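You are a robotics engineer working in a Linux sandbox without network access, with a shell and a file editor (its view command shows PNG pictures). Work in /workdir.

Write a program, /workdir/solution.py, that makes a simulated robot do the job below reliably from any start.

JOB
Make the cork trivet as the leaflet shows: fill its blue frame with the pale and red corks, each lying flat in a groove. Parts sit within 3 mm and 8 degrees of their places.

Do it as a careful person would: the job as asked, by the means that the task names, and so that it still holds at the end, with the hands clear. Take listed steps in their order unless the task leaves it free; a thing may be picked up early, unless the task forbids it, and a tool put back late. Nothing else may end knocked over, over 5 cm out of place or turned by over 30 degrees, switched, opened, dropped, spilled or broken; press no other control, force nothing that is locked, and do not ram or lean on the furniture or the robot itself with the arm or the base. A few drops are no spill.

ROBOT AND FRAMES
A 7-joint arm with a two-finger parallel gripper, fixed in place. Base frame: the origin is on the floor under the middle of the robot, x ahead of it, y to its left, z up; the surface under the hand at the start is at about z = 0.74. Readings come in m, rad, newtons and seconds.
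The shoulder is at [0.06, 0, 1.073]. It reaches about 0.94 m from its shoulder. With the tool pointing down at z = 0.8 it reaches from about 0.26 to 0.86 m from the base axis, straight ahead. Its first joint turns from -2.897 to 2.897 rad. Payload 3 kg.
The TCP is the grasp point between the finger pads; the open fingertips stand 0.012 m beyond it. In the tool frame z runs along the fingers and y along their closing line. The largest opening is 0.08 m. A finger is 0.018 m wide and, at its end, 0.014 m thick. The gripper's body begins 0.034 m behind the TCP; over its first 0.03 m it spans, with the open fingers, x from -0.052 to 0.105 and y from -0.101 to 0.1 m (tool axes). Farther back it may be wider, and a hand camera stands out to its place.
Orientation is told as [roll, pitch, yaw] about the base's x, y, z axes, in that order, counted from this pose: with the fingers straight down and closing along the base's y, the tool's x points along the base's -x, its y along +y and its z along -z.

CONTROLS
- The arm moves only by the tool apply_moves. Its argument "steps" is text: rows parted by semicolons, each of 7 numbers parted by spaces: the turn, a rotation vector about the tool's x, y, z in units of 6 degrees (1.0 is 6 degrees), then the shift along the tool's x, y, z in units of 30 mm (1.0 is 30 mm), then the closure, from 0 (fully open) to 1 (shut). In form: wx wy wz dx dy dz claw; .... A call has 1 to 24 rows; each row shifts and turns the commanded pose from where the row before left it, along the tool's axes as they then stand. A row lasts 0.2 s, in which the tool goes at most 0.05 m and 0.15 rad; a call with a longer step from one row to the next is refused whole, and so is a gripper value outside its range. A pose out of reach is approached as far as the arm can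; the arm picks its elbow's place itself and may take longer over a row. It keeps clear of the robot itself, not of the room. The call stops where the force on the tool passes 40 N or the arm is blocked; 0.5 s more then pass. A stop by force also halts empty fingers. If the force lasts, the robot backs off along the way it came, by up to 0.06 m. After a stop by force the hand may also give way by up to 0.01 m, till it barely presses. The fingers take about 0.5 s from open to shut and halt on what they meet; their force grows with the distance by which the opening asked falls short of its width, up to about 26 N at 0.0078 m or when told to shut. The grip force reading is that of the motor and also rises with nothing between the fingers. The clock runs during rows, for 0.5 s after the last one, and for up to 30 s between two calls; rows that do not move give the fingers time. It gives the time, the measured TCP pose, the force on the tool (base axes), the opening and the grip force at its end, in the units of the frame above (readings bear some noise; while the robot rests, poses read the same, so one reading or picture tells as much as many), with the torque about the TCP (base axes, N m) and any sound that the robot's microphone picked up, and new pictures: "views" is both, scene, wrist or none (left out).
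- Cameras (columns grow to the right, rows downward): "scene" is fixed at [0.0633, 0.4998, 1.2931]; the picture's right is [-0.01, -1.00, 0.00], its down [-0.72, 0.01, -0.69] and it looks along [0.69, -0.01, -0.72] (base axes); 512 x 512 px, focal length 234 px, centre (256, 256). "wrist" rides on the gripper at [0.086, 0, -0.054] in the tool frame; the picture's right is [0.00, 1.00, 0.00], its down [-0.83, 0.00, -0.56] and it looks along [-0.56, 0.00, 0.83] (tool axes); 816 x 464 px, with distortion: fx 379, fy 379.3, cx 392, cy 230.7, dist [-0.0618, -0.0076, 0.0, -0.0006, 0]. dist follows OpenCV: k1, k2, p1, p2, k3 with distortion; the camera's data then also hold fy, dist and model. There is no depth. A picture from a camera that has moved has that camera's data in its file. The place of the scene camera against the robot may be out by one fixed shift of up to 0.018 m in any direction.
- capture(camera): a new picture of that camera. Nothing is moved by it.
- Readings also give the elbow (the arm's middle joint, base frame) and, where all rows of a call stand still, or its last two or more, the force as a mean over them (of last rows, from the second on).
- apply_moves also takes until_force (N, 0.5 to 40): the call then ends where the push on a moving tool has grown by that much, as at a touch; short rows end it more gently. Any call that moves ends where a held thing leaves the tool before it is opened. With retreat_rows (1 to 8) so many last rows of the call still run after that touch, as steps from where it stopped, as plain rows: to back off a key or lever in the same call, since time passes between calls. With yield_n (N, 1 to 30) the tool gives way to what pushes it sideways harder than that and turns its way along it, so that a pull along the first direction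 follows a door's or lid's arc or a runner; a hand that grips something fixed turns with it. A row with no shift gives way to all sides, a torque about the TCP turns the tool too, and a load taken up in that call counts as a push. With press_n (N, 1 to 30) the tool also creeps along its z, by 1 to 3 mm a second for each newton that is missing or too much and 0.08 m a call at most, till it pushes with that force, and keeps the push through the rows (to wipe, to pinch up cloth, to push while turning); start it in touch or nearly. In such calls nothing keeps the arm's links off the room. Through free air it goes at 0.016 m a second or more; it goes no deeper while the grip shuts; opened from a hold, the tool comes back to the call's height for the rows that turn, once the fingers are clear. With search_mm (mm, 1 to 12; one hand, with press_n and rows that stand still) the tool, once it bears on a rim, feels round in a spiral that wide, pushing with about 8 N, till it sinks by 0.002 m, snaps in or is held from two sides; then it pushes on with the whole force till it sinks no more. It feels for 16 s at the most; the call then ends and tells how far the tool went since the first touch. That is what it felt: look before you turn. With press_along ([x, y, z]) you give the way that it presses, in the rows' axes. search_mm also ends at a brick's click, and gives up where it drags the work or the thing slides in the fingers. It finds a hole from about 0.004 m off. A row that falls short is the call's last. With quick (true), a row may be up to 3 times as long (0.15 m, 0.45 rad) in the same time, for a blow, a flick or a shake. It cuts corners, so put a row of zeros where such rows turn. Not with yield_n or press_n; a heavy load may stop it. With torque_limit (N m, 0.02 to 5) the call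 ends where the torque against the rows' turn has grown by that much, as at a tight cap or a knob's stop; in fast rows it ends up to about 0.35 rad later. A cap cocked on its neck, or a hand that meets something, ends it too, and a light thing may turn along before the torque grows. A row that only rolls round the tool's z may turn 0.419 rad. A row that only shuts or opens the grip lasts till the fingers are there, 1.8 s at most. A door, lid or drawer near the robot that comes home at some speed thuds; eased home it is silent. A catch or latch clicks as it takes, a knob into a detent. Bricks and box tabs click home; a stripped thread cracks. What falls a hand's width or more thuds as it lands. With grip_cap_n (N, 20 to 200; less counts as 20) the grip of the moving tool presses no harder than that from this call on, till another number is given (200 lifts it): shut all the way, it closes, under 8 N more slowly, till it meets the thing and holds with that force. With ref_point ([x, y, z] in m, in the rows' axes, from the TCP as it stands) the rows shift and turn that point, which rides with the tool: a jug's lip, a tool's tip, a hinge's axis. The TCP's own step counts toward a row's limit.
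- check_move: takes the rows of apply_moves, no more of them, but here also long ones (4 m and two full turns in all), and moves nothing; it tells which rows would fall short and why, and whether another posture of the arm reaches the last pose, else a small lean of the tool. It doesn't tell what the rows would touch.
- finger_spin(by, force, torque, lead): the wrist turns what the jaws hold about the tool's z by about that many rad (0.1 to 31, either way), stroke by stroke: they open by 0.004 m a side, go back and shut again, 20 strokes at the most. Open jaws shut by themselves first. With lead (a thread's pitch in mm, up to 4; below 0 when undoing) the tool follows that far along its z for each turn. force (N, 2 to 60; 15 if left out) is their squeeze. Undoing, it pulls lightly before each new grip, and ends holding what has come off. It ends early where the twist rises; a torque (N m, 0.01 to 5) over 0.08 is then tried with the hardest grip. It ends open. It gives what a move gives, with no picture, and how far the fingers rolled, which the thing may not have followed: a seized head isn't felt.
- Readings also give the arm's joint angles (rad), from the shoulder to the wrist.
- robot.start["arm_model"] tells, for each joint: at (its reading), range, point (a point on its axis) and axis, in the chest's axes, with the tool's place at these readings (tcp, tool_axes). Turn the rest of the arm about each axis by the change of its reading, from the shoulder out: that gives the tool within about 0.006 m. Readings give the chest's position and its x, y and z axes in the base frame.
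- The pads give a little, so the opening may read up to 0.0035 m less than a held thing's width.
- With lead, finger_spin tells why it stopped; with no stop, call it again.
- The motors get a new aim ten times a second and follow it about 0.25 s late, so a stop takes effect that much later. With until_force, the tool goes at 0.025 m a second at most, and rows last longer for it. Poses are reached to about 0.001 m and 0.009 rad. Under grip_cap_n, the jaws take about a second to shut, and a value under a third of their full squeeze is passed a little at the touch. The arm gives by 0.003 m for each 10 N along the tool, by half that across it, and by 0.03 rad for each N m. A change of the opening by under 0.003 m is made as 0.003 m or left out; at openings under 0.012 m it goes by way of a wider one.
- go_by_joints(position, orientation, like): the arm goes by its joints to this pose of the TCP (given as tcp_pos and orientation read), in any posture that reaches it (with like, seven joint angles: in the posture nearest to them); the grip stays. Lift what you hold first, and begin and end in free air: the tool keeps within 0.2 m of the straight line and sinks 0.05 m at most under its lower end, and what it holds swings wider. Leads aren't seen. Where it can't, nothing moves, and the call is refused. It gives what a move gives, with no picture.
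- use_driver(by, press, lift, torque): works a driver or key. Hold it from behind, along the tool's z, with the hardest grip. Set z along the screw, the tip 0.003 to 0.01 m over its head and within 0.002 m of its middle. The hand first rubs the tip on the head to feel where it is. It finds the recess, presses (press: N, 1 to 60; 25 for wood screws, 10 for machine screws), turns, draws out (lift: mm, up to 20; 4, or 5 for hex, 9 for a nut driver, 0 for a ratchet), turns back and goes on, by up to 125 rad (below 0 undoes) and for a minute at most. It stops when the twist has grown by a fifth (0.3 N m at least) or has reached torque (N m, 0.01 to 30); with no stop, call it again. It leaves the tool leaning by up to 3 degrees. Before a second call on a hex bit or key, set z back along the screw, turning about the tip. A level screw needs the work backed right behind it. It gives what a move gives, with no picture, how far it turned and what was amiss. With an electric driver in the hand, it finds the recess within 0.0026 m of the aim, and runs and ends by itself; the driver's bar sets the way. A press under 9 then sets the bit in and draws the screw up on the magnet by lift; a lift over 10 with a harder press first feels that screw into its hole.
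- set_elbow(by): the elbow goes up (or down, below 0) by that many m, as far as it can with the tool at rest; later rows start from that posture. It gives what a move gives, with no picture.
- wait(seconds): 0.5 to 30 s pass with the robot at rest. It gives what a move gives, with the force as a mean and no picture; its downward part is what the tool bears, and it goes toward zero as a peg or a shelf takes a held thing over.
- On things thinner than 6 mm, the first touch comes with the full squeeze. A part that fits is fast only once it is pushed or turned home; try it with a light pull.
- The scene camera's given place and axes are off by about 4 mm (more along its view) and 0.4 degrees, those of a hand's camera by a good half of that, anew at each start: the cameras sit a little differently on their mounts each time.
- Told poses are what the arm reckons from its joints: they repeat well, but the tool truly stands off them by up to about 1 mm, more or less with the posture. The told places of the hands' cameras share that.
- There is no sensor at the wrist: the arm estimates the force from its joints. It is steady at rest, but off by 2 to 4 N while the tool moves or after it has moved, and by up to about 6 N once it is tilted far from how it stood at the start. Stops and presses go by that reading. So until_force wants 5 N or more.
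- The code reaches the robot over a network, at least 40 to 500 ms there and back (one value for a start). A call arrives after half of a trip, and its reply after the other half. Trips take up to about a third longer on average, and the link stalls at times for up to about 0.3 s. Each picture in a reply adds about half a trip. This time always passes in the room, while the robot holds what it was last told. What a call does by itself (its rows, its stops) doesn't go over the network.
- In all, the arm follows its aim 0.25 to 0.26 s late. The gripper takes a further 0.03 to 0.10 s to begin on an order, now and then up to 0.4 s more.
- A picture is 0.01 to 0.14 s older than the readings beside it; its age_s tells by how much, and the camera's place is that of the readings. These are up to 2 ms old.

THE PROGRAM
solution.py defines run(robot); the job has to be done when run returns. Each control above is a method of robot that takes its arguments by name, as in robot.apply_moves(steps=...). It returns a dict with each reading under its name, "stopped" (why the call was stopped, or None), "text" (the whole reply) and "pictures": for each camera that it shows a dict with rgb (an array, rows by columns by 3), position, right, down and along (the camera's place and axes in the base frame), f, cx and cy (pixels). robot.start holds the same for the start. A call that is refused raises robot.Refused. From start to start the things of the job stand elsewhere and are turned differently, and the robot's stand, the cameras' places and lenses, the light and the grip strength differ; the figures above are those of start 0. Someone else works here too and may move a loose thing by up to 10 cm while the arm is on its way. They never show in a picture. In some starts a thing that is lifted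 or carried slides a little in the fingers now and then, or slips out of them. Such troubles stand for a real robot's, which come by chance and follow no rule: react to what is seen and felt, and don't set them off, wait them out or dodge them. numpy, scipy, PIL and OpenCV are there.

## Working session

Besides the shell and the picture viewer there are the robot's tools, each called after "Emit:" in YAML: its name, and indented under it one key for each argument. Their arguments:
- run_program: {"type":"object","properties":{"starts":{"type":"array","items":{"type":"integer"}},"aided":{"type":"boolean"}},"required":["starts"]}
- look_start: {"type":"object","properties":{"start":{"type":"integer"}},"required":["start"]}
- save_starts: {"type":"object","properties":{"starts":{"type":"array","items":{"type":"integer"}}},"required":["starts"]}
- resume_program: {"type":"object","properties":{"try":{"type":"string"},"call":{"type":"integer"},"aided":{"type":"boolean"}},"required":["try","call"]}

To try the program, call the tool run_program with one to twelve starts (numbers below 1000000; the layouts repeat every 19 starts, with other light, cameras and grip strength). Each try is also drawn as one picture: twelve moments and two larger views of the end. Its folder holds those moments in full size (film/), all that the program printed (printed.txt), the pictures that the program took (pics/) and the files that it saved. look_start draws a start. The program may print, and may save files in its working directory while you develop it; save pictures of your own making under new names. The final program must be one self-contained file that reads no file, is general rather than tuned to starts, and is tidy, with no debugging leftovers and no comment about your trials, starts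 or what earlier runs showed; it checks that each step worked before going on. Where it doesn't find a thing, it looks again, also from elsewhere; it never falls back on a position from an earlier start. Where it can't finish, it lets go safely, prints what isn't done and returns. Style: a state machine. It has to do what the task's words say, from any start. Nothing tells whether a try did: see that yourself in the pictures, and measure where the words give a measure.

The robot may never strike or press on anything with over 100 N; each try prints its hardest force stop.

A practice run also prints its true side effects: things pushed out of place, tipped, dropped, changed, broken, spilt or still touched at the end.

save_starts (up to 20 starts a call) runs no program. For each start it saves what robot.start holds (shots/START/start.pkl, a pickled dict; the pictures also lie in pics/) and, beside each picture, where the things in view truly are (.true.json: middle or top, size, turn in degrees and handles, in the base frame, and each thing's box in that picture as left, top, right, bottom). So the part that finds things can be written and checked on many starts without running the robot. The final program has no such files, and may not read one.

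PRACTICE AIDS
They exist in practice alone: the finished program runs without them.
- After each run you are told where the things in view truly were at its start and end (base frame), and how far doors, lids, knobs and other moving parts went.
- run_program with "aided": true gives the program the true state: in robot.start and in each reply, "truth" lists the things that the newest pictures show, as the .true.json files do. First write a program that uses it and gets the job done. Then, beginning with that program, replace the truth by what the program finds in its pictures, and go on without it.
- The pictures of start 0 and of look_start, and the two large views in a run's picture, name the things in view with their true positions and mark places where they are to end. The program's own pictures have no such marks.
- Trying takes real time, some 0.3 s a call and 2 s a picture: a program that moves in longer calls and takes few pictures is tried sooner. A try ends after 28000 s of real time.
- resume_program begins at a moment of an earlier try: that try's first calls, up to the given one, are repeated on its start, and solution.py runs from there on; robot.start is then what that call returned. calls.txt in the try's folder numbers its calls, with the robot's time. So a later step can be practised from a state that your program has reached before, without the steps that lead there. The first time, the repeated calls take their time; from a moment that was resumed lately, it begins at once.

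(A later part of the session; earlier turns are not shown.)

```bash
cd /workdir && cat src/35_camera.py src/40_room.py src/50_corks.py
```

```text
# --------------------------------------------------------------------------- the hand camera

def box_corners(low, high):
    return np.array(list(itertools.product(*zip(low, high))))


def finger_boxes(gap):
    """Fingertips and finger shanks as (low, high) corners in tool axes."""
    boxes = []
    for side in (-1, 1):
        for half_width, inner, outer, low, high in ((0.009, 0.0, 0.0145, -0.006, TIP_BEYOND_TCP),
                                                    (0.0105, 0.004, 0.020, -0.018, -0.006),
                                                    (0.0105, 0.004, 0.027, -0.036, -0.018)):
            near, far = sorted((side * (gap / 2 + inner), side * (gap / 2 + outer)))
            boxes.append(((-half_width, near, low), (half_width, far, high)))
    return boxes


class HandCamera:
    """The hand camera's true mount and colour cast, measured on the frame and the table."""

    def __init__(self, reply):
        told = View(reply["pictures"]["wrist"])
        tcp, axes = measured_pose(reply)
        self.offset = (told.origin - tcp) @ axes
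        self.axes = Rotation.from_matrix(told.axes @ axes).as_matrix()
        self.correction = np.zeros(6)
        self.white = np.ones(3)

    def place(self, view, reply, correction):
        tcp, axes = measured_pose(reply)
        view.origin = tcp + axes @ (self.offset + correction[:3])
        view.axes = Rotation.from_rotvec(correction[3:]).as_matrix() @ self.axes @ axes.T
        return view

    def view(self, reply):
        view = self.place(View(reply["pictures"]["wrist"], self.white), reply, self.correction)
        tcp, axes = measured_pose(reply)
        for low, high in finger_boxes(reply["finger_gap"]):
            view.hide(box_corners(np.subtract(low, 0.001), np.add(high, 0.001)) @ axes.T + tcp)
        return view

    def balance(self, reply, frame):
        """Take the table round the frame for neutral grey."""
        view = self.view(reply)
        grid = grid_on_plane(frame.centre, frame.yaw, 0.13, 0.13, 0.003)
        colours, in_sight = view.plan(grid)
        colours = colours[in_sight & (frame.distance(grid) > 0.012)] * self.white
        shares = colours / np.maximum(colours.mean(1, keepdims=True), 1)
        keep = np.ones(len(shares), bool)
        for width in (0.15, 0.08, 0.04):
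            white = np.median(shares[keep], 0)
            keep = abs(shares - white).max(1) < width
        self.white = white

    def calibrate(self, replies, frame):
        """Fit the mount and the empty frame to views from several sides.

        Returns the frame and the worst view's median error in pixels.
        """
        views = [self.view(reply) for reply in replies]
        for stage, reach in enumerate((16, 6, 3, 2)):
            if stage == 2:
                frame = turn_to_weave(views, frame)
            marks = [outline_marks(view, frame, reach) for view in views]
            if stage >= 2:
                marks = [[np.concatenate(pair) for pair in zip(found, divider_marks(view, frame, reach))]
                         for view, found in zip(views, marks)]

            def view_errors(values):
                return [mark_errors(self.place(view, reply, values[:6]), frame.shifted(values[6:]), found)
                        for view, reply, found in zip(views, replies, marks)]

            def errors(values):
                return np.concatenate([*view_errors(values), values[:3] / 0.003, values[3:6] / 0.006])

            values = least_squares(errors, [*self.correction, 0, 0, 0], loss="soft_l1" if stage < 2 else "cauchy",
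                                   f_scale=0.7, x_scale=0.001).x
            worst = max(np.median(abs(e)) if len(e) > 60 else np.inf for e in view_errors(values))
            self.correction, frame = values[:6], frame.shifted(values[6:])
        return frame, worst


# ------------------------------------------------------------------ the leaflet and the table

@dataclass
class Leaflet:
    """The leaning sheet behind the frame: middle of its foot, the level way into it, and its lean."""
    foot: np.ndarray
    yaw: float
    lean: float

    def axes(self):
        """Columns: along the foot to the left, up the sheet, and into it."""
        back = heading(self.yaw)
        return np.column_stack([heading(self.yaw + np.pi / 2), UP * np.cos(self.lean) + back * np.sin(self.lean),
                                back * np.cos(self.lean) - UP * np.sin(self.lean)])

    def points(self, left, up):
        return self.foot + left[None, :, None] * self.axes()[:, 0] + up[:, None, None] * self.axes()[:, 1]

    def solid(self):
        """Points on the sheet and down the sides of the stand behind it."""
        sheet = self.points(np.linspace(-0.5, 0.5, 43) * LEAFLET_WIDTH, np.linspace(0, LEAFLET_HEIGHT, 31))
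        sides = sheet[:, [0, -1]].reshape(-1, 3)
        stand = [at_height(p, h) for p in sides for h in np.arange(0, p[2] - TABLE_Z, 0.02)]
        return np.concatenate([sheet.reshape(-1, 3), stand])

    def hide_in(self, view):
        left, up = np.linspace(-0.5, 0.5, 9) * (LEAFLET_WIDTH + 0.006), np.linspace(0.004, LEAFLET_HEIGHT + 0.01, 7)
        sheet = self.points(left, up)
        for row, column in itertools.product(range(len(up) - 1), range(len(left) - 1)):
            view.hide(sheet[row:row + 2, column:column + 2].reshape(-1, 3))


def matched_points(first, second):
    """Places of the marks that two views share."""
    found = []
    for view in (first, second):
        grey = view.rgb.mean(2)
        grey = np.clip(grey * 220 / np.percentile(grey, 98), 0, 255).astype(np.uint8)
        found.append(cv2.SIFT_create(contrastThreshold=0.02).detectAndCompute(grey, 1 - view.hidden))
    if min(len(marks) for marks, _ in found) < 10:
        return np.zeros((0, 3))
    pairs = [a for a, b in cv2.BFMatcher().knnMatch(found[0][1], found[1][1], k=2) if a.distance < 0.8 * b.distance]
    if not pairs:
        return np.zeros((0, 3))
    rays = first.rays([found[0][0][pair.queryIdx].pt for pair in pairs])
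    others = second.rays([found[1][0][pair.trainIdx].pt for pair in pairs])
    base, across = second.origin - first.origin, np.cross(rays, others)
    sine = np.maximum(np.linalg.norm(across, axis=1), 1e-6)
    depth = (np.cross(base, others) * across).sum(1) / sine ** 2
    good = (abs(across @ base) / sine < 0.003) & (sine > 0.12) & (depth > 0.1) & (depth < 0.8)
    return (first.origin + rays * depth[:, None])[good]


def find_leaflet(views, frame):
    """The sheet's plane from its print as seen from several places, then its side edges; or None."""
    points = np.concatenate([matched_points(a, b) for a, b in itertools.combinations(views, 2)])
    points = points[(points[:, 2] > TABLE_Z + 0.025) & (frame.distance(points) < 0.35)]
    if len(points) < 25:
        return None
    triples = points[np.random.default_rng(0).integers(len(points), size=(600, 3))]
    normals = unit(np.cross(triples[:, 1] - triples[:, 0], triples[:, 2] - triples[:, 0]) + 1e-12)
    near = abs(points @ normals.T - (triples[:, 0] * normals).sum(1)) < 0.004
    on_sheet = near[:, np.argmax(near.sum(0) * (abs(normals[:, 2]) < 0.7))]
    for _ in range(4):
        middle = points[on_sheet].mean(0)
        normal = np.linalg.svd(points[on_sheet] - middle, full_matrices=False)[2][2]
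        on_sheet = abs((points - middle) @ normal) < 0.004
        if on_sheet.sum() < 20:
            return None
    normal *= np.sign(normal @ (middle - frame.centre))
    back = heading(yaw_of(normal))
    leaflet = Leaflet(frame.centre + back * ((middle - frame.centre) @ normal) / (back @ normal),
                      yaw_of(normal), float(np.arcsin(-normal[2])))

    step, band = 0.002, 3
    left = np.arange(-0.36, 0.36, step)
    edge, count = np.zeros(len(left)), np.zeros(len(left))
    for view in views:
        colours, in_sight = view.plan(leaflet.points(left, np.arange(0.008, 0.09, 0.004)))
        logs = np.log(cv2.blur(colours, (band, 1)).mean(2) + 4)
        seen = np.roll(in_sight, band, 1) & np.roll(in_sight, -band, 1)
        edge += (np.clip(np.roll(logs, -band + 1, 1) - np.roll(logs, band - 1, 1), -0.3, 0.3) * seen).sum(0)
        count += seen.sum(0)
    edge /= np.maximum(count, 20)
    width = round(LEAFLET_WIDTH / step)
    contrast = gaussian_filter1d(edge[:-width] - edge[width:], 1)
    if contrast.max() < 0.12:
        return None
    return replace(leaflet, foot=leaflet.foot + leaflet.axes()[:, 0] * (left[np.argmax(contrast)] + LEAFLET_WIDTH / 2))


@dataclass
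class Table:
    """The table top as a rectangle: a point on it, the way to the wall, and its extents from that point."""
    origin: np.ndarray
    yaw: float
    low: np.ndarray
    high: np.ndarray

    def to_local(self, points):
        """Coordinates towards the wall and to the left."""
        return ((points - self.origin) @ about_z(self.yaw))[..., :2]

    def to_world(self, back, left, height=0.0):
        return self.origin + about_z(self.yaw) @ [back, left, height]

    def inside(self, points):
        """Distance to the nearest edge, below zero off the table."""
        local = self.to_local(points)
        return np.minimum(local - self.low, self.high - local).min(-1)


def find_table(views, frame, leaflet):
    """The rectangle of grey that the frame stands on, or None."""
    step = 0.004
    grid = grid_on_plane(frame.centre, leaflet.yaw, 0.4, 0.75, step)
    votes = np.zeros(grid.shape[:2])
    for view in views:
        colours, in_sight = view.plan(grid)
        votes += np.where(looks_grey(cv2.blur(colours, (3, 3))), 1.0, -1.0) * in_sight / np.linalg.norm(grid - view.origin, axis=2) ** 2
    votes = np.sign(votes)
    votes[frame.distance(grid) < 0.01] = 1

    def best_span(coordinate, weights):
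        """The stretch of a coordinate through zero in which grey outweighs the rest the most."""
        edges = np.arange(-0.9, 0.9, step)
        totals = np.concatenate([[0], np.cumsum(np.histogram(coordinate, edges, weights=weights)[0])])
        half = len(edges) // 2
        low, high = np.argmin(totals[:half]), half + np.argmax(totals[half:])
        return totals[high] - totals[low], edges[low], edges[high]

    options = []
    for yaw in leaflet.yaw + np.radians(np.arange(-15, 15.1, 0.5)):
        local = (grid - frame.centre) @ about_z(yaw)
        near = abs(local[..., 1]) < 0.42
        options.append((*best_span(local[near, 0], votes[near]), yaw))
    _, front, wall, yaw = max(options)
    local = (grid - frame.centre) @ about_z(yaw)
    strip = (local[..., 0] > front) & (local[..., 0] < wall)
    _, right, left = best_span(local[strip, 1], votes[strip] - 0.2)
    if wall - front < 2 * FRAME_HALF + 0.05 or left - right < LEAFLET_WIDTH:
        return None
    return Table(frame.centre, yaw, np.array([front, right]), np.array([wall, left]))


# ---------------------------------------------------------------------------------- the corks

@dataclass(eq=False)
class Cork:
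    colour: str
    centre: np.ndarray
    axis: np.ndarray
    trust: float = 0.0

    def height(self):
        return self.centre[2] - TABLE_Z

    def slope(self):
        return float(np.arcsin(min(abs(self.axis[2]), 1.0)))

    def carried(self, turn, shift):
        return Cork(self.colour, turn @ self.centre + shift, turn @ self.axis)

    def contains(self, points):
        along = (points - self.centre) @ self.axis
        return (abs(along) < CORK_LENGTH / 2) & (((points - self.centre) ** 2).sum(-1) - along ** 2 < CORK_RADIUS ** 2)

    def overlaps(self, other):
        cores = [cork.centre + np.linspace(-1, 1, 7)[:, None] * (CORK_LENGTH / 2 - CORK_RADIUS) * cork.axis for cork in (self, other)]
        return np.linalg.norm(cores[0][:, None] - cores[1], axis=2).min() < 1.5 * CORK_RADIUS

    def rim_points(self, first, along, angles):
        """Points on the mantle; `first` is the direction of angle zero."""
        second = np.cross(self.axis, first)
        return (self.centre + along[:, None] * self.axis
                + CORK_RADIUS * (np.cos(angles)[:, None] * first + np.sin(angles)[:, None] * second))

    def surface(self, rings=9, spokes=12):
        first = unit(np.cross(self.axis, UP if self.slope() < 1.2 else heading(0.0)))
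        along, angles = np.meshgrid(np.linspace(-0.5, 0.5, rings) * CORK_LENGTH, np.arange(spokes) * 2 * np.pi / spokes)
        return self.rim_points(first, along.ravel(), angles.ravel())

    def silhouette(self, eye, count=12):
        """Points of the outline as seen from `eye`, and the outline's direction at each."""
        lengthwise = (eye - self.centre) @ self.axis
        sideways = eye - self.centre - lengthwise * self.axis + 1e-9
        grazing = np.arccos(min(CORK_RADIUS / np.linalg.norm(sideways), 0.99))
        spread = np.linspace(-0.9, 0.9, count)
        along, angles = [spread * CORK_LENGTH / 2] * 2, [np.full(count, grazing), np.full(count, -grazing)]
        for end in (-1, 1):
            face_shows = end * lengthwise > CORK_LENGTH / 2
            along.append(np.full(count, end * CORK_LENGTH / 2))
            angles.append(np.pi + spread * (np.pi - grazing) * 0.9 if face_shows else spread * grazing * 0.9)
        along, angles = np.concatenate(along), np.concatenate(angles)
        points = self.rim_points(unit(sideways), along, angles)
        directions = np.cross(self.axis, points - self.centre) / CORK_RADIUS
        directions[:2 * count] = self.axis
        endways = abs(unit(np.cross(directions, points - eye)) @ self.axis) > np.sqrt(0.5)
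        inward = np.where(endways[:, None], np.cross(self.axis, directions), -np.sign(along)[:, None] * self.axis)
        return points + CORK_CHAMFER * inward, directions


def lying_cork(colour, point, yaw, base=0.0):
    return Cork(colour, at_height(point, base + CORK_RADIUS), heading(yaw))


def cork_outline(view, cork, count=12):
    points, directions = cork.silhouette(view.origin, count)
    pixels = view.project(points)
    normals = unit((view.project(points + 0.0005 * directions) - pixels)[:, ::-1] * [-1, 1] + 1e-9)
    outward = ((pixels - view.project(cork.centre)) * normals).sum(1)
    return points, pixels, normals * np.where(outward < 0, -1, 1)[:, None]


def fit_cork(view, cork, shifts, turns, reaches=(6, 4, 2, 2), above=-np.inf):
    """Fit a cork's outline, as far as it lies higher than `above` over the table.

    Rows of `shifts` and `turns` are the ways in which it is free, each as long as is likely.
    Returns the cork, the share of its outline in sight that agrees, and the share in sight.
    """
    shifts, turns = np.reshape(shifts, (-1, 3)), np.reshape(turns, (-1, 3))
    guess, amounts = cork, np.zeros(len(shifts) + len(turns))
    for reach in (*reaches, None):
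        points, pixels, normals = cork_outline(view, cork)
        in_sight = view.shows(pixels, 4) & (points[:, 2] > TABLE_Z + above)
        offsets, good = find_edges(view, cork.colour, pixels, normals, reach or 2)
        good &= in_sight
        if reach is None or good.sum() < 6:
            return cork, float((good & (abs(offsets) < 1.5)).sum() / max(in_sight.sum(), 12)), float(in_sight.mean())
        motions = [np.broadcast_to(s, points.shape) for s in shifts] + [np.cross(t, points - cork.centre) for t in turns]
        slopes = np.column_stack([((view.project(points + 0.01 * m) - pixels) * normals).sum(1) / 0.01 for m in motions])[good]
        change = np.zeros_like(amounts)
        for scale in (reach, reach / 2, reach / 3, reach / 3):
            weighted = slopes.T / (1 + ((offsets[good] - slopes @ change) / scale) ** 2)
            change = np.linalg.solve(weighted @ slopes + np.eye(len(amounts)), weighted @ offsets[good] - amounts)
        amounts = amounts + change
        cork = Cork(guess.colour, guess.centre + amounts[:len(shifts)] @ shifts,
                    Rotation.from_rotvec(amounts[len(shifts):] @ turns).apply(guess.axis))


LEVEL_SHIFTS = np.array([[0.01, 0, 0], [0, 0.01, 0]])


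def cork_pixels(view, cork):
    """The part of the picture that a cork covers."""
    cover = np.zeros(view.hidden.shape, np.uint8)
    pixels = view.project(cork.surface(2, 24))
    if pixels.min() > -1e3:
        cv2.fillConvexPoly(cover, cv2.convexHull(np.rint(pixels * 8).astype(np.int32)), 1, shift=3)
    return cover.astype(bool)


def colour_mask(view, colour):
    return looks(colour, cv2.GaussianBlur(view.rgb, (0, 0), 0.8)) & (view.hidden == 0)


def mask_at(mask, pixels):
    index = np.clip(np.rint(pixels), 0, np.array(mask.shape[::-1]) - 1).astype(int)
    return mask[index[..., 1], index[..., 0]]


def cover_share(view, cork, coloured):
    """The share of a cork's place in the picture that shows its colour; None if it is mostly out of sight."""
    rim = cork.silhouette(view.origin)[0] - cork.centre
    pixels = view.project(cork.centre + np.concatenate([0.85 * rim, 0.5 * rim]))
    seen = view.shows(pixels)
    return float(mask_at(coloured, pixels)[seen].mean()) if seen.mean() > 0.7 else None


def best_cover(view, coloured, unexplained, centres, shapes):
    """Of the corks `shapes`, each tried at all `centres`, those that best explain a coloured patch."""
    options = []
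    for shape in shapes:
        rim = shape.silhouette(view.origin, 6)[0] - shape.centre
        margin = 0.002 * unit(rim)
        places = centres[:, None] + UP * (shape.centre[2] - centres[0, 2])
        inner, outer = view.project(places + np.concatenate([rim - margin, rim / 2])), view.project(places + rim + margin)
        fill = np.where(view.shows(inner), 1.5 * mask_at(coloured, inner) + 0.5 * mask_at(unexplained, inner) - 1, 0.2)
        clear = view.shows(outer) & ~mask_at(unexplained, outer)
        score = fill.mean(1) + 0.6 * clear.mean(1)
        options.append((score.max(), replace(shape, centre=places[np.argmax(score), 0])))
    return [cork for _, cork in sorted(options, key=lambda option: -option[0])]


def find_corks(view, allowed, colours=(PALE, RED)):
    """Corks that lie or stand on the table where `allowed(points)` holds."""
    rows, columns = np.mgrid[0:view.size[1]:2, 0:view.size[0]:2]
    found = []
    for colour in colours:
        coloured = colour_mask(view, colour)
        spots = np.column_stack([columns[coloured[::2, ::2]], rows[coloured[::2, ::2]]])
        if not len(spots):
            continue
        rays = view.rays(spots)
        places = view.origin + rays * ((TABLE_Z + CORK_RADIUS - view.origin[2]) / np.minimum(rays[:, 2], -0.05))[:, None]
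        keep = allowed(places) & (rays[:, 2] < -0.3)
        spots, places = spots[keep], places[keep]
        _, first = np.unique(np.rint(places[:, :2] / 0.003), axis=0, return_index=True)
        spots, places = spots[first], places[first]
        patches = mask_at(cv2.connectedComponents(coloured.astype(np.uint8))[1], spots)
        unexplained = coloured.copy()
        for patch in np.unique(patches):
            left = patches == patch
            while left.sum() > 35:
                centres = places[left][::1 + left.sum() // 500]
                middle = centres.mean(0)
                shapes = [lying_cork(colour, middle, yaw) for yaw in np.radians(np.arange(0, 180, 15))]
                shapes.append(Cork(colour, at_height(middle, CORK_LENGTH / 2), UP))
                fits = [fit_cork(view, guess, LEVEL_SHIFTS, UP * 0.3)
                        for guess in best_cover(view, coloured, unexplained, centres, shapes)[:2]]
                cork, agrees, in_sight = max(fits, key=lambda fit: fit[1])
                cover = cork_pixels(view, cork)
                seen = cover & (view.hidden == 0)
                if agrees < 0.55 or in_sight < 0.5 or coloured[seen].mean() < 0.8 or unexplained[seen].mean() < 0.5:
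                    break
                found.append(replace(cork, trust=agrees * in_sight / np.linalg.norm(cork.centre - view.origin)))
                unexplained &= cv2.dilate(cover.astype(np.uint8), np.ones((5, 5), np.uint8)) == 0
                left &= mask_at(unexplained, spots)
    return found
```

```bash
cd /workdir && cat src/55_block.py src/60_arm.py src/70_plan.py
```

```text
# ---------------------------------------------------------------- corks astray on the frame

def fit_seat(views, seated, neighbours):
    """Try a cork in its groove, lying flat and propped on a divider at one end.

    Returns how well the flat one agrees with the views, how well the better propped one does, and that one.
    """
    views = [view.without(other.surface(2, 16) for other in neighbours
                          if np.linalg.norm(other.centre - view.origin) < np.linalg.norm(seated.centre - view.origin))
             for view in views]

    def fit(guess, play):
        shifts = [play * seated.axis, 0.0007 * np.cross(UP, seated.axis)]
        corks, agrees, _ = zip(*(fit_cork(view, guess, shifts, 0.02 * UP, (8, 5, 3, 2), DIVIDER_HEIGHT + 0.0005) for view in views))
        return float(np.mean(agrees)), replace(guess, centre=np.mean([cork.centre for cork in corks], 0))

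    propped = [fit(Cork(seated.colour, seated.centre + 0.0025 * way + 0.0055 * UP, unit(way + 0.27 * UP)), 0.002)
               for way in (seated.axis, -seated.axis)]
    return fit(seated, 0.001)[0], *max(propped, key=lambda result: result[0])


def unexplained(view, colour, known):
    """The pixels of that colour which none of the known corks accounts for."""
    explained = np.zeros(view.hidden.shape, np.uint8)
    for cork in known:
        if cork.colour == colour:
            explained |= cork_pixels(view, cork)
    return colour_mask(view, colour) & (cv2.dilate(explained, np.ones((5, 5), np.uint8)) == 0)


class Block:
    """The space on and round the frame, cut into small cells that are judged in several views."""
    STEP = 0.002
    LOW, HIGH = np.array([-0.136, -0.136, 0.0]), np.array([0.136, 0.136, 0.064])

    def __init__(self, views, frame):
        self.views, self.frame = views, frame
        ticks = [np.arange(low, high + self.STEP / 2, self.STEP) for low, high in zip(self.LOW, self.HIGH)]
        local = np.stack(np.meshgrid(*ticks, indexing="ij"), -1)
        self.cells = frame.to_world(local)
        self.walls = local[..., 2] <= frame_relief(local[:, :, :1, :2])
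        self.pixels = [view.project(self.cells).astype(np.float32) for view in views]
        self.shown = [view.shows(pixels) for view, pixels in zip(views, self.pixels)]

    def index(self, points):
        return (self.frame.to_local(points) - self.LOW) / self.STEP

    def solid(self, corks):
        solid = self.walls.copy()
        for cork in corks:
            near = tuple(slice(max(int(k) - 14, 0), max(int(k) + 15, 0)) for k in self.index(cork.centre))
            solid[near] |= cork.contains(self.cells[near])
        return solid

    def unshaded(self, view, solid):
        """Which cells nothing solid hides from the camera, worked out layer by layer from the top."""
        x, y, z = self.index(view.origin)
        light = np.ones(solid.shape, np.float32)
        for layer in range(solid.shape[2] - 2, -1, -1):
            spread = (z - layer) / (z - layer - 1)
            rays = np.array([[spread, 0, y * (1 - spread)], [0, spread, x * (1 - spread)]])
            above = light[..., layer + 1] * ~solid[..., layer + 1]
            light[..., layer] = cv2.warpAffine(above, rays, above.shape, borderValue=1)
        return light > 0.75

    def worth(self, colour, known):
        """For each cell, how much speaks for a further cork of that colour there, or against it."""
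        solid = self.solid(known)
        against, support = np.zeros(solid.shape), np.zeros(solid.shape)
        for view, pixels, shown in zip(self.views, self.pixels, self.shown):
            seen = shown & self.unshaded(view, solid)
            may_hide = unexplained(view, RED if colour == PALE else PALE, known)
            against += seen & ~mask_at(colour_mask(view, colour) | may_hide, pixels)
            support += seen & mask_at(unexplained(view, colour, known), pixels)
        return np.where(solid, -2.0, np.where(against > 0, -0.5 - against / 2, support / len(self.views)))

    def further_cork(self, colour, known):
        """The cork of that colour that best explains what the known corks do not, and how well."""
        worth = self.worth(colour, known)
        seeds = self.cells[worth > 0.3]
        if len(seeds) < 60:
            return None, 0.0
        along, radius, angle = (a.ravel() for a in np.meshgrid(np.linspace(-0.47, 0.47, 14) * CORK_LENGTH,
                                                               np.array([0.45, 0.9]) * CORK_RADIUS, np.arange(9) * 2 * np.pi / 9))
        body = np.column_stack([along, radius * np.cos(angle + 100 * along), radius * np.sin(angle + 100 * along)])
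        dice = np.random.default_rng(0)
        trials = np.column_stack([seeds[dice.integers(len(seeds), size=3000)], dice.uniform(0, np.pi, 3000), dice.normal(0, 0.3, 3000)])
        for spread in (1.0, 0.7, 0.45, 0.3, 0.15, 0.08, 0.0):
            axes = Rotation.from_euler("ZY", trials[:, 3:]).as_matrix()
            points = trials[:, None, :3] + body @ axes.transpose(0, 2, 1)
            scores = map_coordinates(worth, np.moveaxis(self.index(points), -1, 0), order=1, cval=-1.0).mean(1)
            order = np.argsort(3 * trials[:, 2] - scores)[:30]
            cork, score = Cork(colour, trials[order[0], :3], axes[order[0], :, 0]), float(scores[order[0]])
            changes = dice.normal(size=(900, 5)) * spread * [0.005, 0.005, 0.004, 0.3, 0.2]
            trials = np.concatenate([trials[order], np.repeat(trials[order], 30, 0) + changes])
        return cork, score


# ------------------------------------------------------------------------------------ the arm

@dataclass
class Pose:
    """A pose of the tool.  With yaw zero the camera looks along the base's x; pitch leans the
    fingers away from the camera and roll tilts their closing line.  Yaw counts whole turns."""
    position: np.ndarray
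    yaw: float
    roll: float = 0.0
    pitch: float = 0.0

    def axes(self):
        return Rotation.from_euler("ZXY", [self.yaw, self.roll, -self.pitch]).as_matrix() @ FINGERS_DOWN

    def angles(self):
        return np.array([self.yaw, self.roll, self.pitch])

    def shifted(self, shift):
        return replace(self, position=self.position + shift)

    def backed(self, distance):
        return self.shifted(-distance * self.axes()[:, 2])

    def placing(self, tool_point, place):
        """The pose, turned like this one, that brings a point given in tool axes to `place`."""
        return replace(self, position=place - self.axes() @ tool_point)

    def steps_to(self, other, length, angle):
        """Evenly spaced poses that lead to `other`, at most that far apart."""
        shift, turn = other.position - self.position, other.angles() - self.angles()
        count = int(max(1, np.ceil(np.linalg.norm(shift) / length), np.ceil(abs(turn).sum() / angle)))
        return [Pose(self.position + shift * k / count, *(self.angles() + turn * k / count)) for k in range(1, count + 1)]


class Arm:
    """Moves the tool through poses, and knows what it can reach."""
    ROW_SHIFT, ROW_TURN, MAX_ROWS = 0.03, np.radians(6), 24
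    TOUCH_FORCE = 8.0

    def __init__(self, robot):
        self.robot, self.reply = robot, robot.start
        self.aim = measured_pose(self.reply)
        self.opening = self.reply["finger_gap"]
        model = self.reply["arm_model"]
        shoulder, elbow, wrist = (np.array(model["point"][k]) for k in (1, 3, 5))
        to_tool = np.array(model["tcp"]) - wrist
        self.shoulder = shoulder + self.reply["chest position"]
        self.stretch = np.linalg.norm(elbow - shoulder) + np.linalg.norm(wrist - elbow) - 0.006
        self.wrist_behind = to_tool @ model["axis"][6]
        self.wrist_aside = np.linalg.norm(np.cross(to_tool, model["axis"][6]))
        self.twist_range = -np.array(model["range"][6])[::-1] + np.radians([9, -9])

    def gap(self):
        return self.reply["finger_gap"]

    def bearing(self, position):
        return yaw_of(position - self.shoulder)

    def pose(self):
        position, axes = self.aim
        yaw, roll, pitch = Rotation.from_matrix(axes @ FINGERS_DOWN).as_euler("ZXY")
        expected = self.bearing(position) - self.reply["joint angles"][6]
        return Pose(position, expected + wrap(yaw - expected), roll, -pitch)

    def unwound(self, pose):
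        """The same pose, with its yaw in the turn that the last joint can make."""
        middle = self.bearing(pose.position) + self.twist_range.mean()
        return replace(pose, yaw=middle + wrap(pose.yaw - middle))

    def wrist(self, pose):
        """Where the wrist stands, and how far the last joint is turned."""
        axes = pose.axes()
        behind = pose.position - self.wrist_behind * axes[:, 2]
        x, y, _ = (self.shoulder - behind) @ axes
        roughly = pose.yaw - self.bearing(pose.position)
        return behind + self.wrist_aside * axes @ unit(np.array([x, y, 0])), roughly + wrap(np.arctan2(y, x) - roughly)

    def reaches(self, pose):
        wrist, twist = self.wrist(pose)
        return 0.25 < np.linalg.norm(wrist - self.shoulder) < self.stretch and self.twist_range[0] < twist < self.twist_range[1]

    def row(self, turn=(0, 0, 0), shift=(0, 0, 0)):
        values = [*np.divide(turn, self.ROW_TURN), *np.divide(shift, self.ROW_SHIFT), 1 - self.opening / FULL_OPENING]
        return " ".join(f"{value:.5f}" for value in values)

    def send(self, rows, goal, **options):
        """Run rows that lead to `goal`; tells whether the tool got there."""
        self.reply = self.robot.apply_moves(steps="; ".join(rows), **options)
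        position, axes = measured_pose(self.reply)
        shift, turn = position - goal[0], Rotation.from_matrix(axes @ goal[1].T).as_rotvec()
        arrived = not self.reply["stopped"] and np.linalg.norm(shift) < 0.004 and np.linalg.norm(turn) < 0.03
        trust = 0.2 if arrived else 1.0
        self.aim = goal[0] + trust * shift, Rotation.from_rotvec(trust * turn).as_matrix() @ goal[1]
        return arrived

    def move(self, path, look=False, feel=False, step=0.035):
        """Follow the poses; `look` ends with a picture, `feel` goes slowly and stops at a touch."""
        poses = [self.pose()]
        for pose in path:
            poses += poses[-1].steps_to(pose, 0.005 if feel else step, 0.13)
        poses = poses[1:] + poses[-1:]
        while poses:
            batch, poses = poses[:self.MAX_ROWS], poses[self.MAX_ROWS:]
            rows, (position, axes) = [], self.aim
            for pose in batch:
                rows.append(self.row(Rotation.from_matrix(axes.T @ pose.axes()).as_rotvec(), (pose.position - position) @ axes))
                position, axes = pose.position, pose.axes()
            options = {"until_force": self.TOUCH_FORCE} if feel else {}
            if look and not poses:
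                options["views"] = "wrist"
            if not self.send(rows, (position, axes), **options):
                return False
        return True

    def set_opening(self, opening):
        self.opening = float(np.clip(opening, 0, FULL_OPENING))
        self.send([self.row()] * 2, self.aim)

    def look(self):
        self.send([self.row()], self.aim, views="wrist")
        return self.reply


# ----------------------------------------------------------------------------------- planning

BY_ENDS, BY_SIDES, SKEW = "ends", "sides", "skew"
GRIP_WIDTH = {BY_ENDS: CORK_LENGTH, BY_SIDES: 2 * CORK_RADIUS}
# How far the cork's axis lies beyond the fingertips.  Shallow grips let it sink into its groove
# while the fingers stay over its neighbours.
GRIP_LEAD = {BY_ENDS: 0.005, BY_SIDES: -0.003}
GRIP_PLAY, RELEASE_PLAY = 0.010, 0.005
HOVER, CARRY_HEIGHT = 0.055, 0.050
SEATED_TOP = FLOOR_HEIGHT + 2 * CORK_RADIUS

# The hand's body, the box and the camera on it, and the wrist, as (low, high) in tool axes.
BODY_BOXES = [((-0.022, -0.102, -0.100), (0.022, 0.102, -0.034)),
              ((-0.032, -0.070, -0.160), (0.032, 0.070, -0.064)),
              ((-0.053, -0.024, -0.095), (0.0, 0.024, -0.034)),
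              ((0.0, -0.024, -0.125), (0.108, 0.024, -0.038)),
              ((-0.052, -0.052, -0.300), (0.052, 0.052, -0.100))]
WRIST_RADIUS = 0.08


@dataclass(eq=False)
class Groove:
    step: int
    colour: str
    x: float
    y: float
    filled: bool = False

    def cork(self, frame):
        """The cork as it is to lie here."""
        return lying_cork(self.colour, frame.to_world(np.array([self.x, self.y, 0])),
                          frame.yaw + (np.pi / 2 if self.colour == RED else 0), FLOOR_HEIGHT)


def leaflet_grooves():
    """The grooves in the order of the leaflet's steps: row by row from +y, pale before red."""
    cells = [(2, PALE, -1, 1), (2, PALE, 1, 1), (3, RED, 0, 1), (4, PALE, 0, 0), (5, RED, -1, 0), (5, RED, 1, 0),
             (6, PALE, -1, -1), (6, PALE, 1, -1), (7, RED, 0, -1)]
    return [Groove(step, colour, (i + side * (colour == RED)) * CELL_PITCH, (j + side * (colour == PALE)) * CELL_PITCH)
            for step, colour, i, j in cells for side in (0.25, -0.25)]


@dataclass
class Grip:
    """A way to take a cork."""
    cork: Cork
    kind: str
    pose: Pose
    opening: float
    cost: float

    def held(self):
        """The cork in tool axes."""
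        axes = self.pose.axes()
        return self.cork.carried(axes.T, -axes.T @ self.pose.position)


def box_distance(points, boxes):
    """Least distance of the points from the boxes."""
    if not len(points):
        return np.inf
    low, high = np.array(boxes).transpose(1, 0, 2)[:, :, None]
    over = np.maximum(low - points, points - high)
    return float((np.linalg.norm(np.maximum(over, 0), axis=2) + np.minimum(over.max(2), 0)).min())


class Scene:
    """What is known to stand on the table, and which poses and paths keep clear of it."""

    def __init__(self, arm, frame, leaflet, table):
        self.arm, self.frame, self.leaflet, self.table = arm, frame, leaflet, table
        self.leaflet_points = leaflet.solid()
        self.grooves = leaflet_grooves()
        self.loose = []

    def seated(self):
        return [groove.cork(self.frame) for groove in self.grooves if groove.filled]

    def small_things(self, without=None):
        """Points on the frame's top and on the corks."""
        spread = np.linspace(-FRAME_HALF, FRAME_HALF, 42)
        top = np.stack(np.meshgrid(spread, spread), -1).reshape(-1, 2)
        heights = np.where(abs(top).max(1) > FRAME_INNER_HALF - 0.004, FRAME_HEIGHT, DIVIDER_HEIGHT)
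        corks = [cork.surface(9, 24) for cork in self.seated() + self.loose if cork is not without]
        return np.concatenate([self.frame.to_world(np.column_stack([top, heights])), *corks])

    def room(self, pose):
        """Distance of the hand and the wrist from the leaflet, the wall and the next tables' things."""
        axes, wrist = pose.axes(), self.arm.wrist(pose)[0]
        boxes = BODY_BOXES + finger_boxes(FULL_OPENING)
        corners = np.concatenate([box_corners(*box) for box in boxes]) @ axes.T + pose.position
        back, left = self.table.to_local(corners).T
        beyond_ends = np.maximum(left - self.table.high[1], self.table.low[1] - left)[corners[:, 2] < TABLE_Z + 0.2]
        local = (self.leaflet_points - pose.position) @ axes
        return min(box_distance(local[abs(local[:, :2]).max(1) < 0.15], boxes),
                   np.linalg.norm(self.leaflet_points - wrist, axis=1).min() - WRIST_RADIUS,
                   self.table.high[0] - max(back.max(), self.table.to_local(wrist)[0] + WRIST_RADIUS),
                   0.04 - beyond_ends.max(initial=-1))

    @staticmethod
    def finger_room(pose, gap, things):
        """Distance of the fingers from the table and the small things; the body counts 4 mm larger."""
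        axes = pose.axes()
        local = (things - pose.position) @ axes
        local = local[abs(local).max(1) < 0.14]
        distances = []
        for boxes, extra in ((finger_boxes(gap), 0.0), (BODY_BOXES, 0.004)):
            lowest = (np.concatenate([box_corners(*box) for box in boxes]) @ axes[2]).min() + pose.position[2] - TABLE_Z
            distances.append(min(lowest, box_distance(local, boxes)) - extra)
        return min(distances)

    def allows(self, pose, margin=0.008):
        return self.arm.reaches(pose) and self.room(pose) > margin

    def route(self, start, goal, via=()):
        """Poses that lead to `goal`: straight if that is clear, else along the table's front; or None."""
        margin = min(0.008, self.room(start) - 0.001, self.room(goal) - 0.001)
        foot = self.table.to_local(self.leaflet.foot)[0]

        def drawn_back(pose, distance):
            back = self.table.to_local(pose.position)[0]
            return pose.shifted(heading(self.table.yaw) * min(foot - distance - back, 0))

        def raised(pose, height):
            return pose.shifted(UP * max(height - pose.position[2], 0))

        level = max(start.position[2], goal.position[2]) if abs(start.position[2] - goal.position[2]) < 0.06 else 0
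        paths = [[*via, goal]]
        for distance in (0.06, 0.10, 0.14, 0.19):
            first, last = drawn_back(start, distance), drawn_back(goal, distance)
            paths += [[first, *via, goal], [*via, last, goal], [first, *via, last, goal],
                      [raised(first, level), replace(raised(first, level), roll=0.0, pitch=0.0), *via,
                       replace(raised(last, level), roll=0.0, pitch=0.0), raised(last, level), goal]]
        things = self.small_things()
        low = min(0.012, self.finger_room(start, self.arm.opening, things) - 0.001)
        for path in paths:
            poses = (pose for a, b in zip([start, *path], path) for pose in a.steps_to(b, 0.02, 0.15))
            if all(self.allows(pose, margin) and self.finger_room(pose, self.arm.opening, things) > low for pose in poses):
                return path
        return None

    def square_grips(self, cork):
        """Grips by the ends or by the sides, with the pads square to the cork."""
        slope = np.arcsin(cork.axis[2])
        for flip in (0, 1):
            yaw, rise = yaw_of(cork.axis) + flip * np.pi, slope * (1 - 2 * flip)
            ways = [(BY_ENDS, yaw - np.pi / 2, rise, pitch, abs(pitch)) for pitch in np.radians([0, 12, -12, 22, -22, -32, -42])]
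            ways += [(BY_SIDES, yaw, roll, rise, 0.3 + 3 * abs(roll)) for roll in np.radians([0, 10, -10])]
            for kind, *angles, cost in ways:
                pose = Pose(cork.centre, *angles).backed(TIP_BEYOND_TCP + GRIP_LEAD[kind])
                yield Grip(cork, kind, self.arm.unwound(pose), GRIP_WIDTH[kind] + GRIP_PLAY, cost)

    def skew_grips(self, cork):
        """Deep grips with the hand turned any way, for a cork that no square grip gets at."""
        surface, nothing = cork.surface(25, 36), np.zeros((0, 3))
        ways = itertools.product(np.radians(np.arange(0, 360, 7.5)), np.radians([0, 8, -8]),
                                 np.radians([0, 12, 22, 27, -12, -22, -32, -42]), (0, 0.008, -0.008))
        costed = [(2 * abs(wrap(skew, np.pi / 2)) + 3 * abs(roll) + 0.5 * abs(pitch) + 50 * abs(offset), skew, roll, pitch, offset)
                  for skew, roll, pitch, offset in ways]
        for cost, skew, roll, pitch, offset in sorted(costed):
            pose = Pose(cork.centre + offset * cork.axis, yaw_of(cork.axis) + skew, roll, pitch).backed(TIP_BEYOND_TCP / 2)
            pose = self.arm.unwound(pose)
            if not self.arm.reaches(pose.backed(0.008)):
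                continue
            x, y, z = ((surface - pose.position) @ pose.axes()).T
            opening = 2 * abs(y[abs(x) < 0.012]).max() + GRIP_PLAY
            rise = max(0.0025 - self.finger_room(pose, opening, nothing), 0) / -pose.axes()[2, 2]
            between = abs(x) < 0.009
            covered = between & (z + rise < TIP_BEYOND_TCP - 0.001)
            if covered.sum() > 10 and np.ptp(y[covered]) > np.ptp(y[between]) - 0.001:
                yield Grip(cork, SKEW, pose.backed(rise), opening, cost)

    def free_grips(self, cork, options, enough=12):
        """Those of a cork's grips that are within reach and clear of all else, the best first."""
        things, free = self.small_things(without=cork), []
        for grip in options:
            poses = [grip.pose.backed(distance) for distance in (0, 0.012, HOVER)]
            if all(self.arm.reaches(pose) for pose in poses):
                play = min(self.finger_room(pose, grip.opening, things) for pose in poses)
                room = min(self.room(pose) for pose in poses) if play > 0.002 else 0
                if room > 0.007:
                    twist = abs(self.arm.wrist(grip.pose)[1])
                    free.append(replace(grip, cost=grip.cost + 0.1 * twist + 100 * max(0.006 - play, 0) + 30 * max(0.02 - room, 0)))
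                    if len(free) == enough:
                        break
        return sorted(free, key=lambda grip: grip.cost)

    def ways_to_lay(self, held, target):
        """Free poses that bring the cork `held` (in tool axes) to `target`, the most upright first."""
        below = unit(UP - held.axis[2] * held.axis)
        in_tool = np.array([held.axis, below, np.cross(held.axis, below)])
        ways = []
        for sign, lean in itertools.product((1, -1), np.radians([0, 7, -7, 14, -14, 21, -21])):
            axis = sign * target.axis
            down = Rotation.from_rotvec(lean * axis).apply(-UP)
            axes = np.column_stack([axis, down, np.cross(axis, down)]) @ in_tool
            yaw, roll, pitch = Rotation.from_matrix(axes @ FINGERS_DOWN).as_euler("ZXY")
            pose = self.arm.unwound(Pose(target.centre, yaw, roll, -pitch).placing(held.centre, target.centre))
            if abs(roll) < 0.2 and all(self.allows(pose.shifted(UP * lift), 0.007) for lift in (0.002, HOVER + 0.015)):
                ways.append((abs(lean) + 0.03 * abs(self.arm.wrist(pose)[1]), pose))
        return [pose for _, pose in sorted(ways, key=lambda way: way[0])]

    def free_spots(self, colour, near):
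        """Places to put a cork down where any grip can take it again, the nearest first."""
        foot = self.table.to_local(self.leaflet.foot)[0]
        spots = np.array([self.table.to_world(back, left, CORK_RADIUS)
                          for back in np.arange(self.table.low[0] + 0.06, foot - 0.05, 0.015)
                          for left in np.arange(self.table.low[1] + 0.12, self.table.high[1] - 0.12, 0.015)])
        free = self.frame.distance(spots) + 0.01
        for cork in self.loose:
            free = np.minimum(free, np.linalg.norm(spots - cork.centre, axis=1) - CORK_LENGTH / 2)
        costs = (np.linalg.norm(spots - near, axis=1) + 20 * np.maximum(0.06 - free, 0)
                 + 5 * np.maximum(self.table.to_local(spots)[:, 0] - foot + 0.125, 0)
                 + 5 * np.maximum(np.linalg.norm((spots - self.arm.shoulder)[:, :2], axis=1) - 0.72, 0))
        return [lying_cork(colour, spots[k], self.table.yaw) for k in np.argsort(costs)[:40] if free[k] > 0.03]

    def lowest_release(self, pose, gap):
        """The pose, raised until the fingers clear the frame and the corks in it."""
        things = self.small_things()
        for lift in np.arange(0.0008, 0.04, 0.0005):
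            if min(self.finger_room(pose.shifted(UP * lift), g, things) for g in (gap, gap + RELEASE_PLAY)) > 0.0012:
                break
        return pose.shifted(UP * lift)
```

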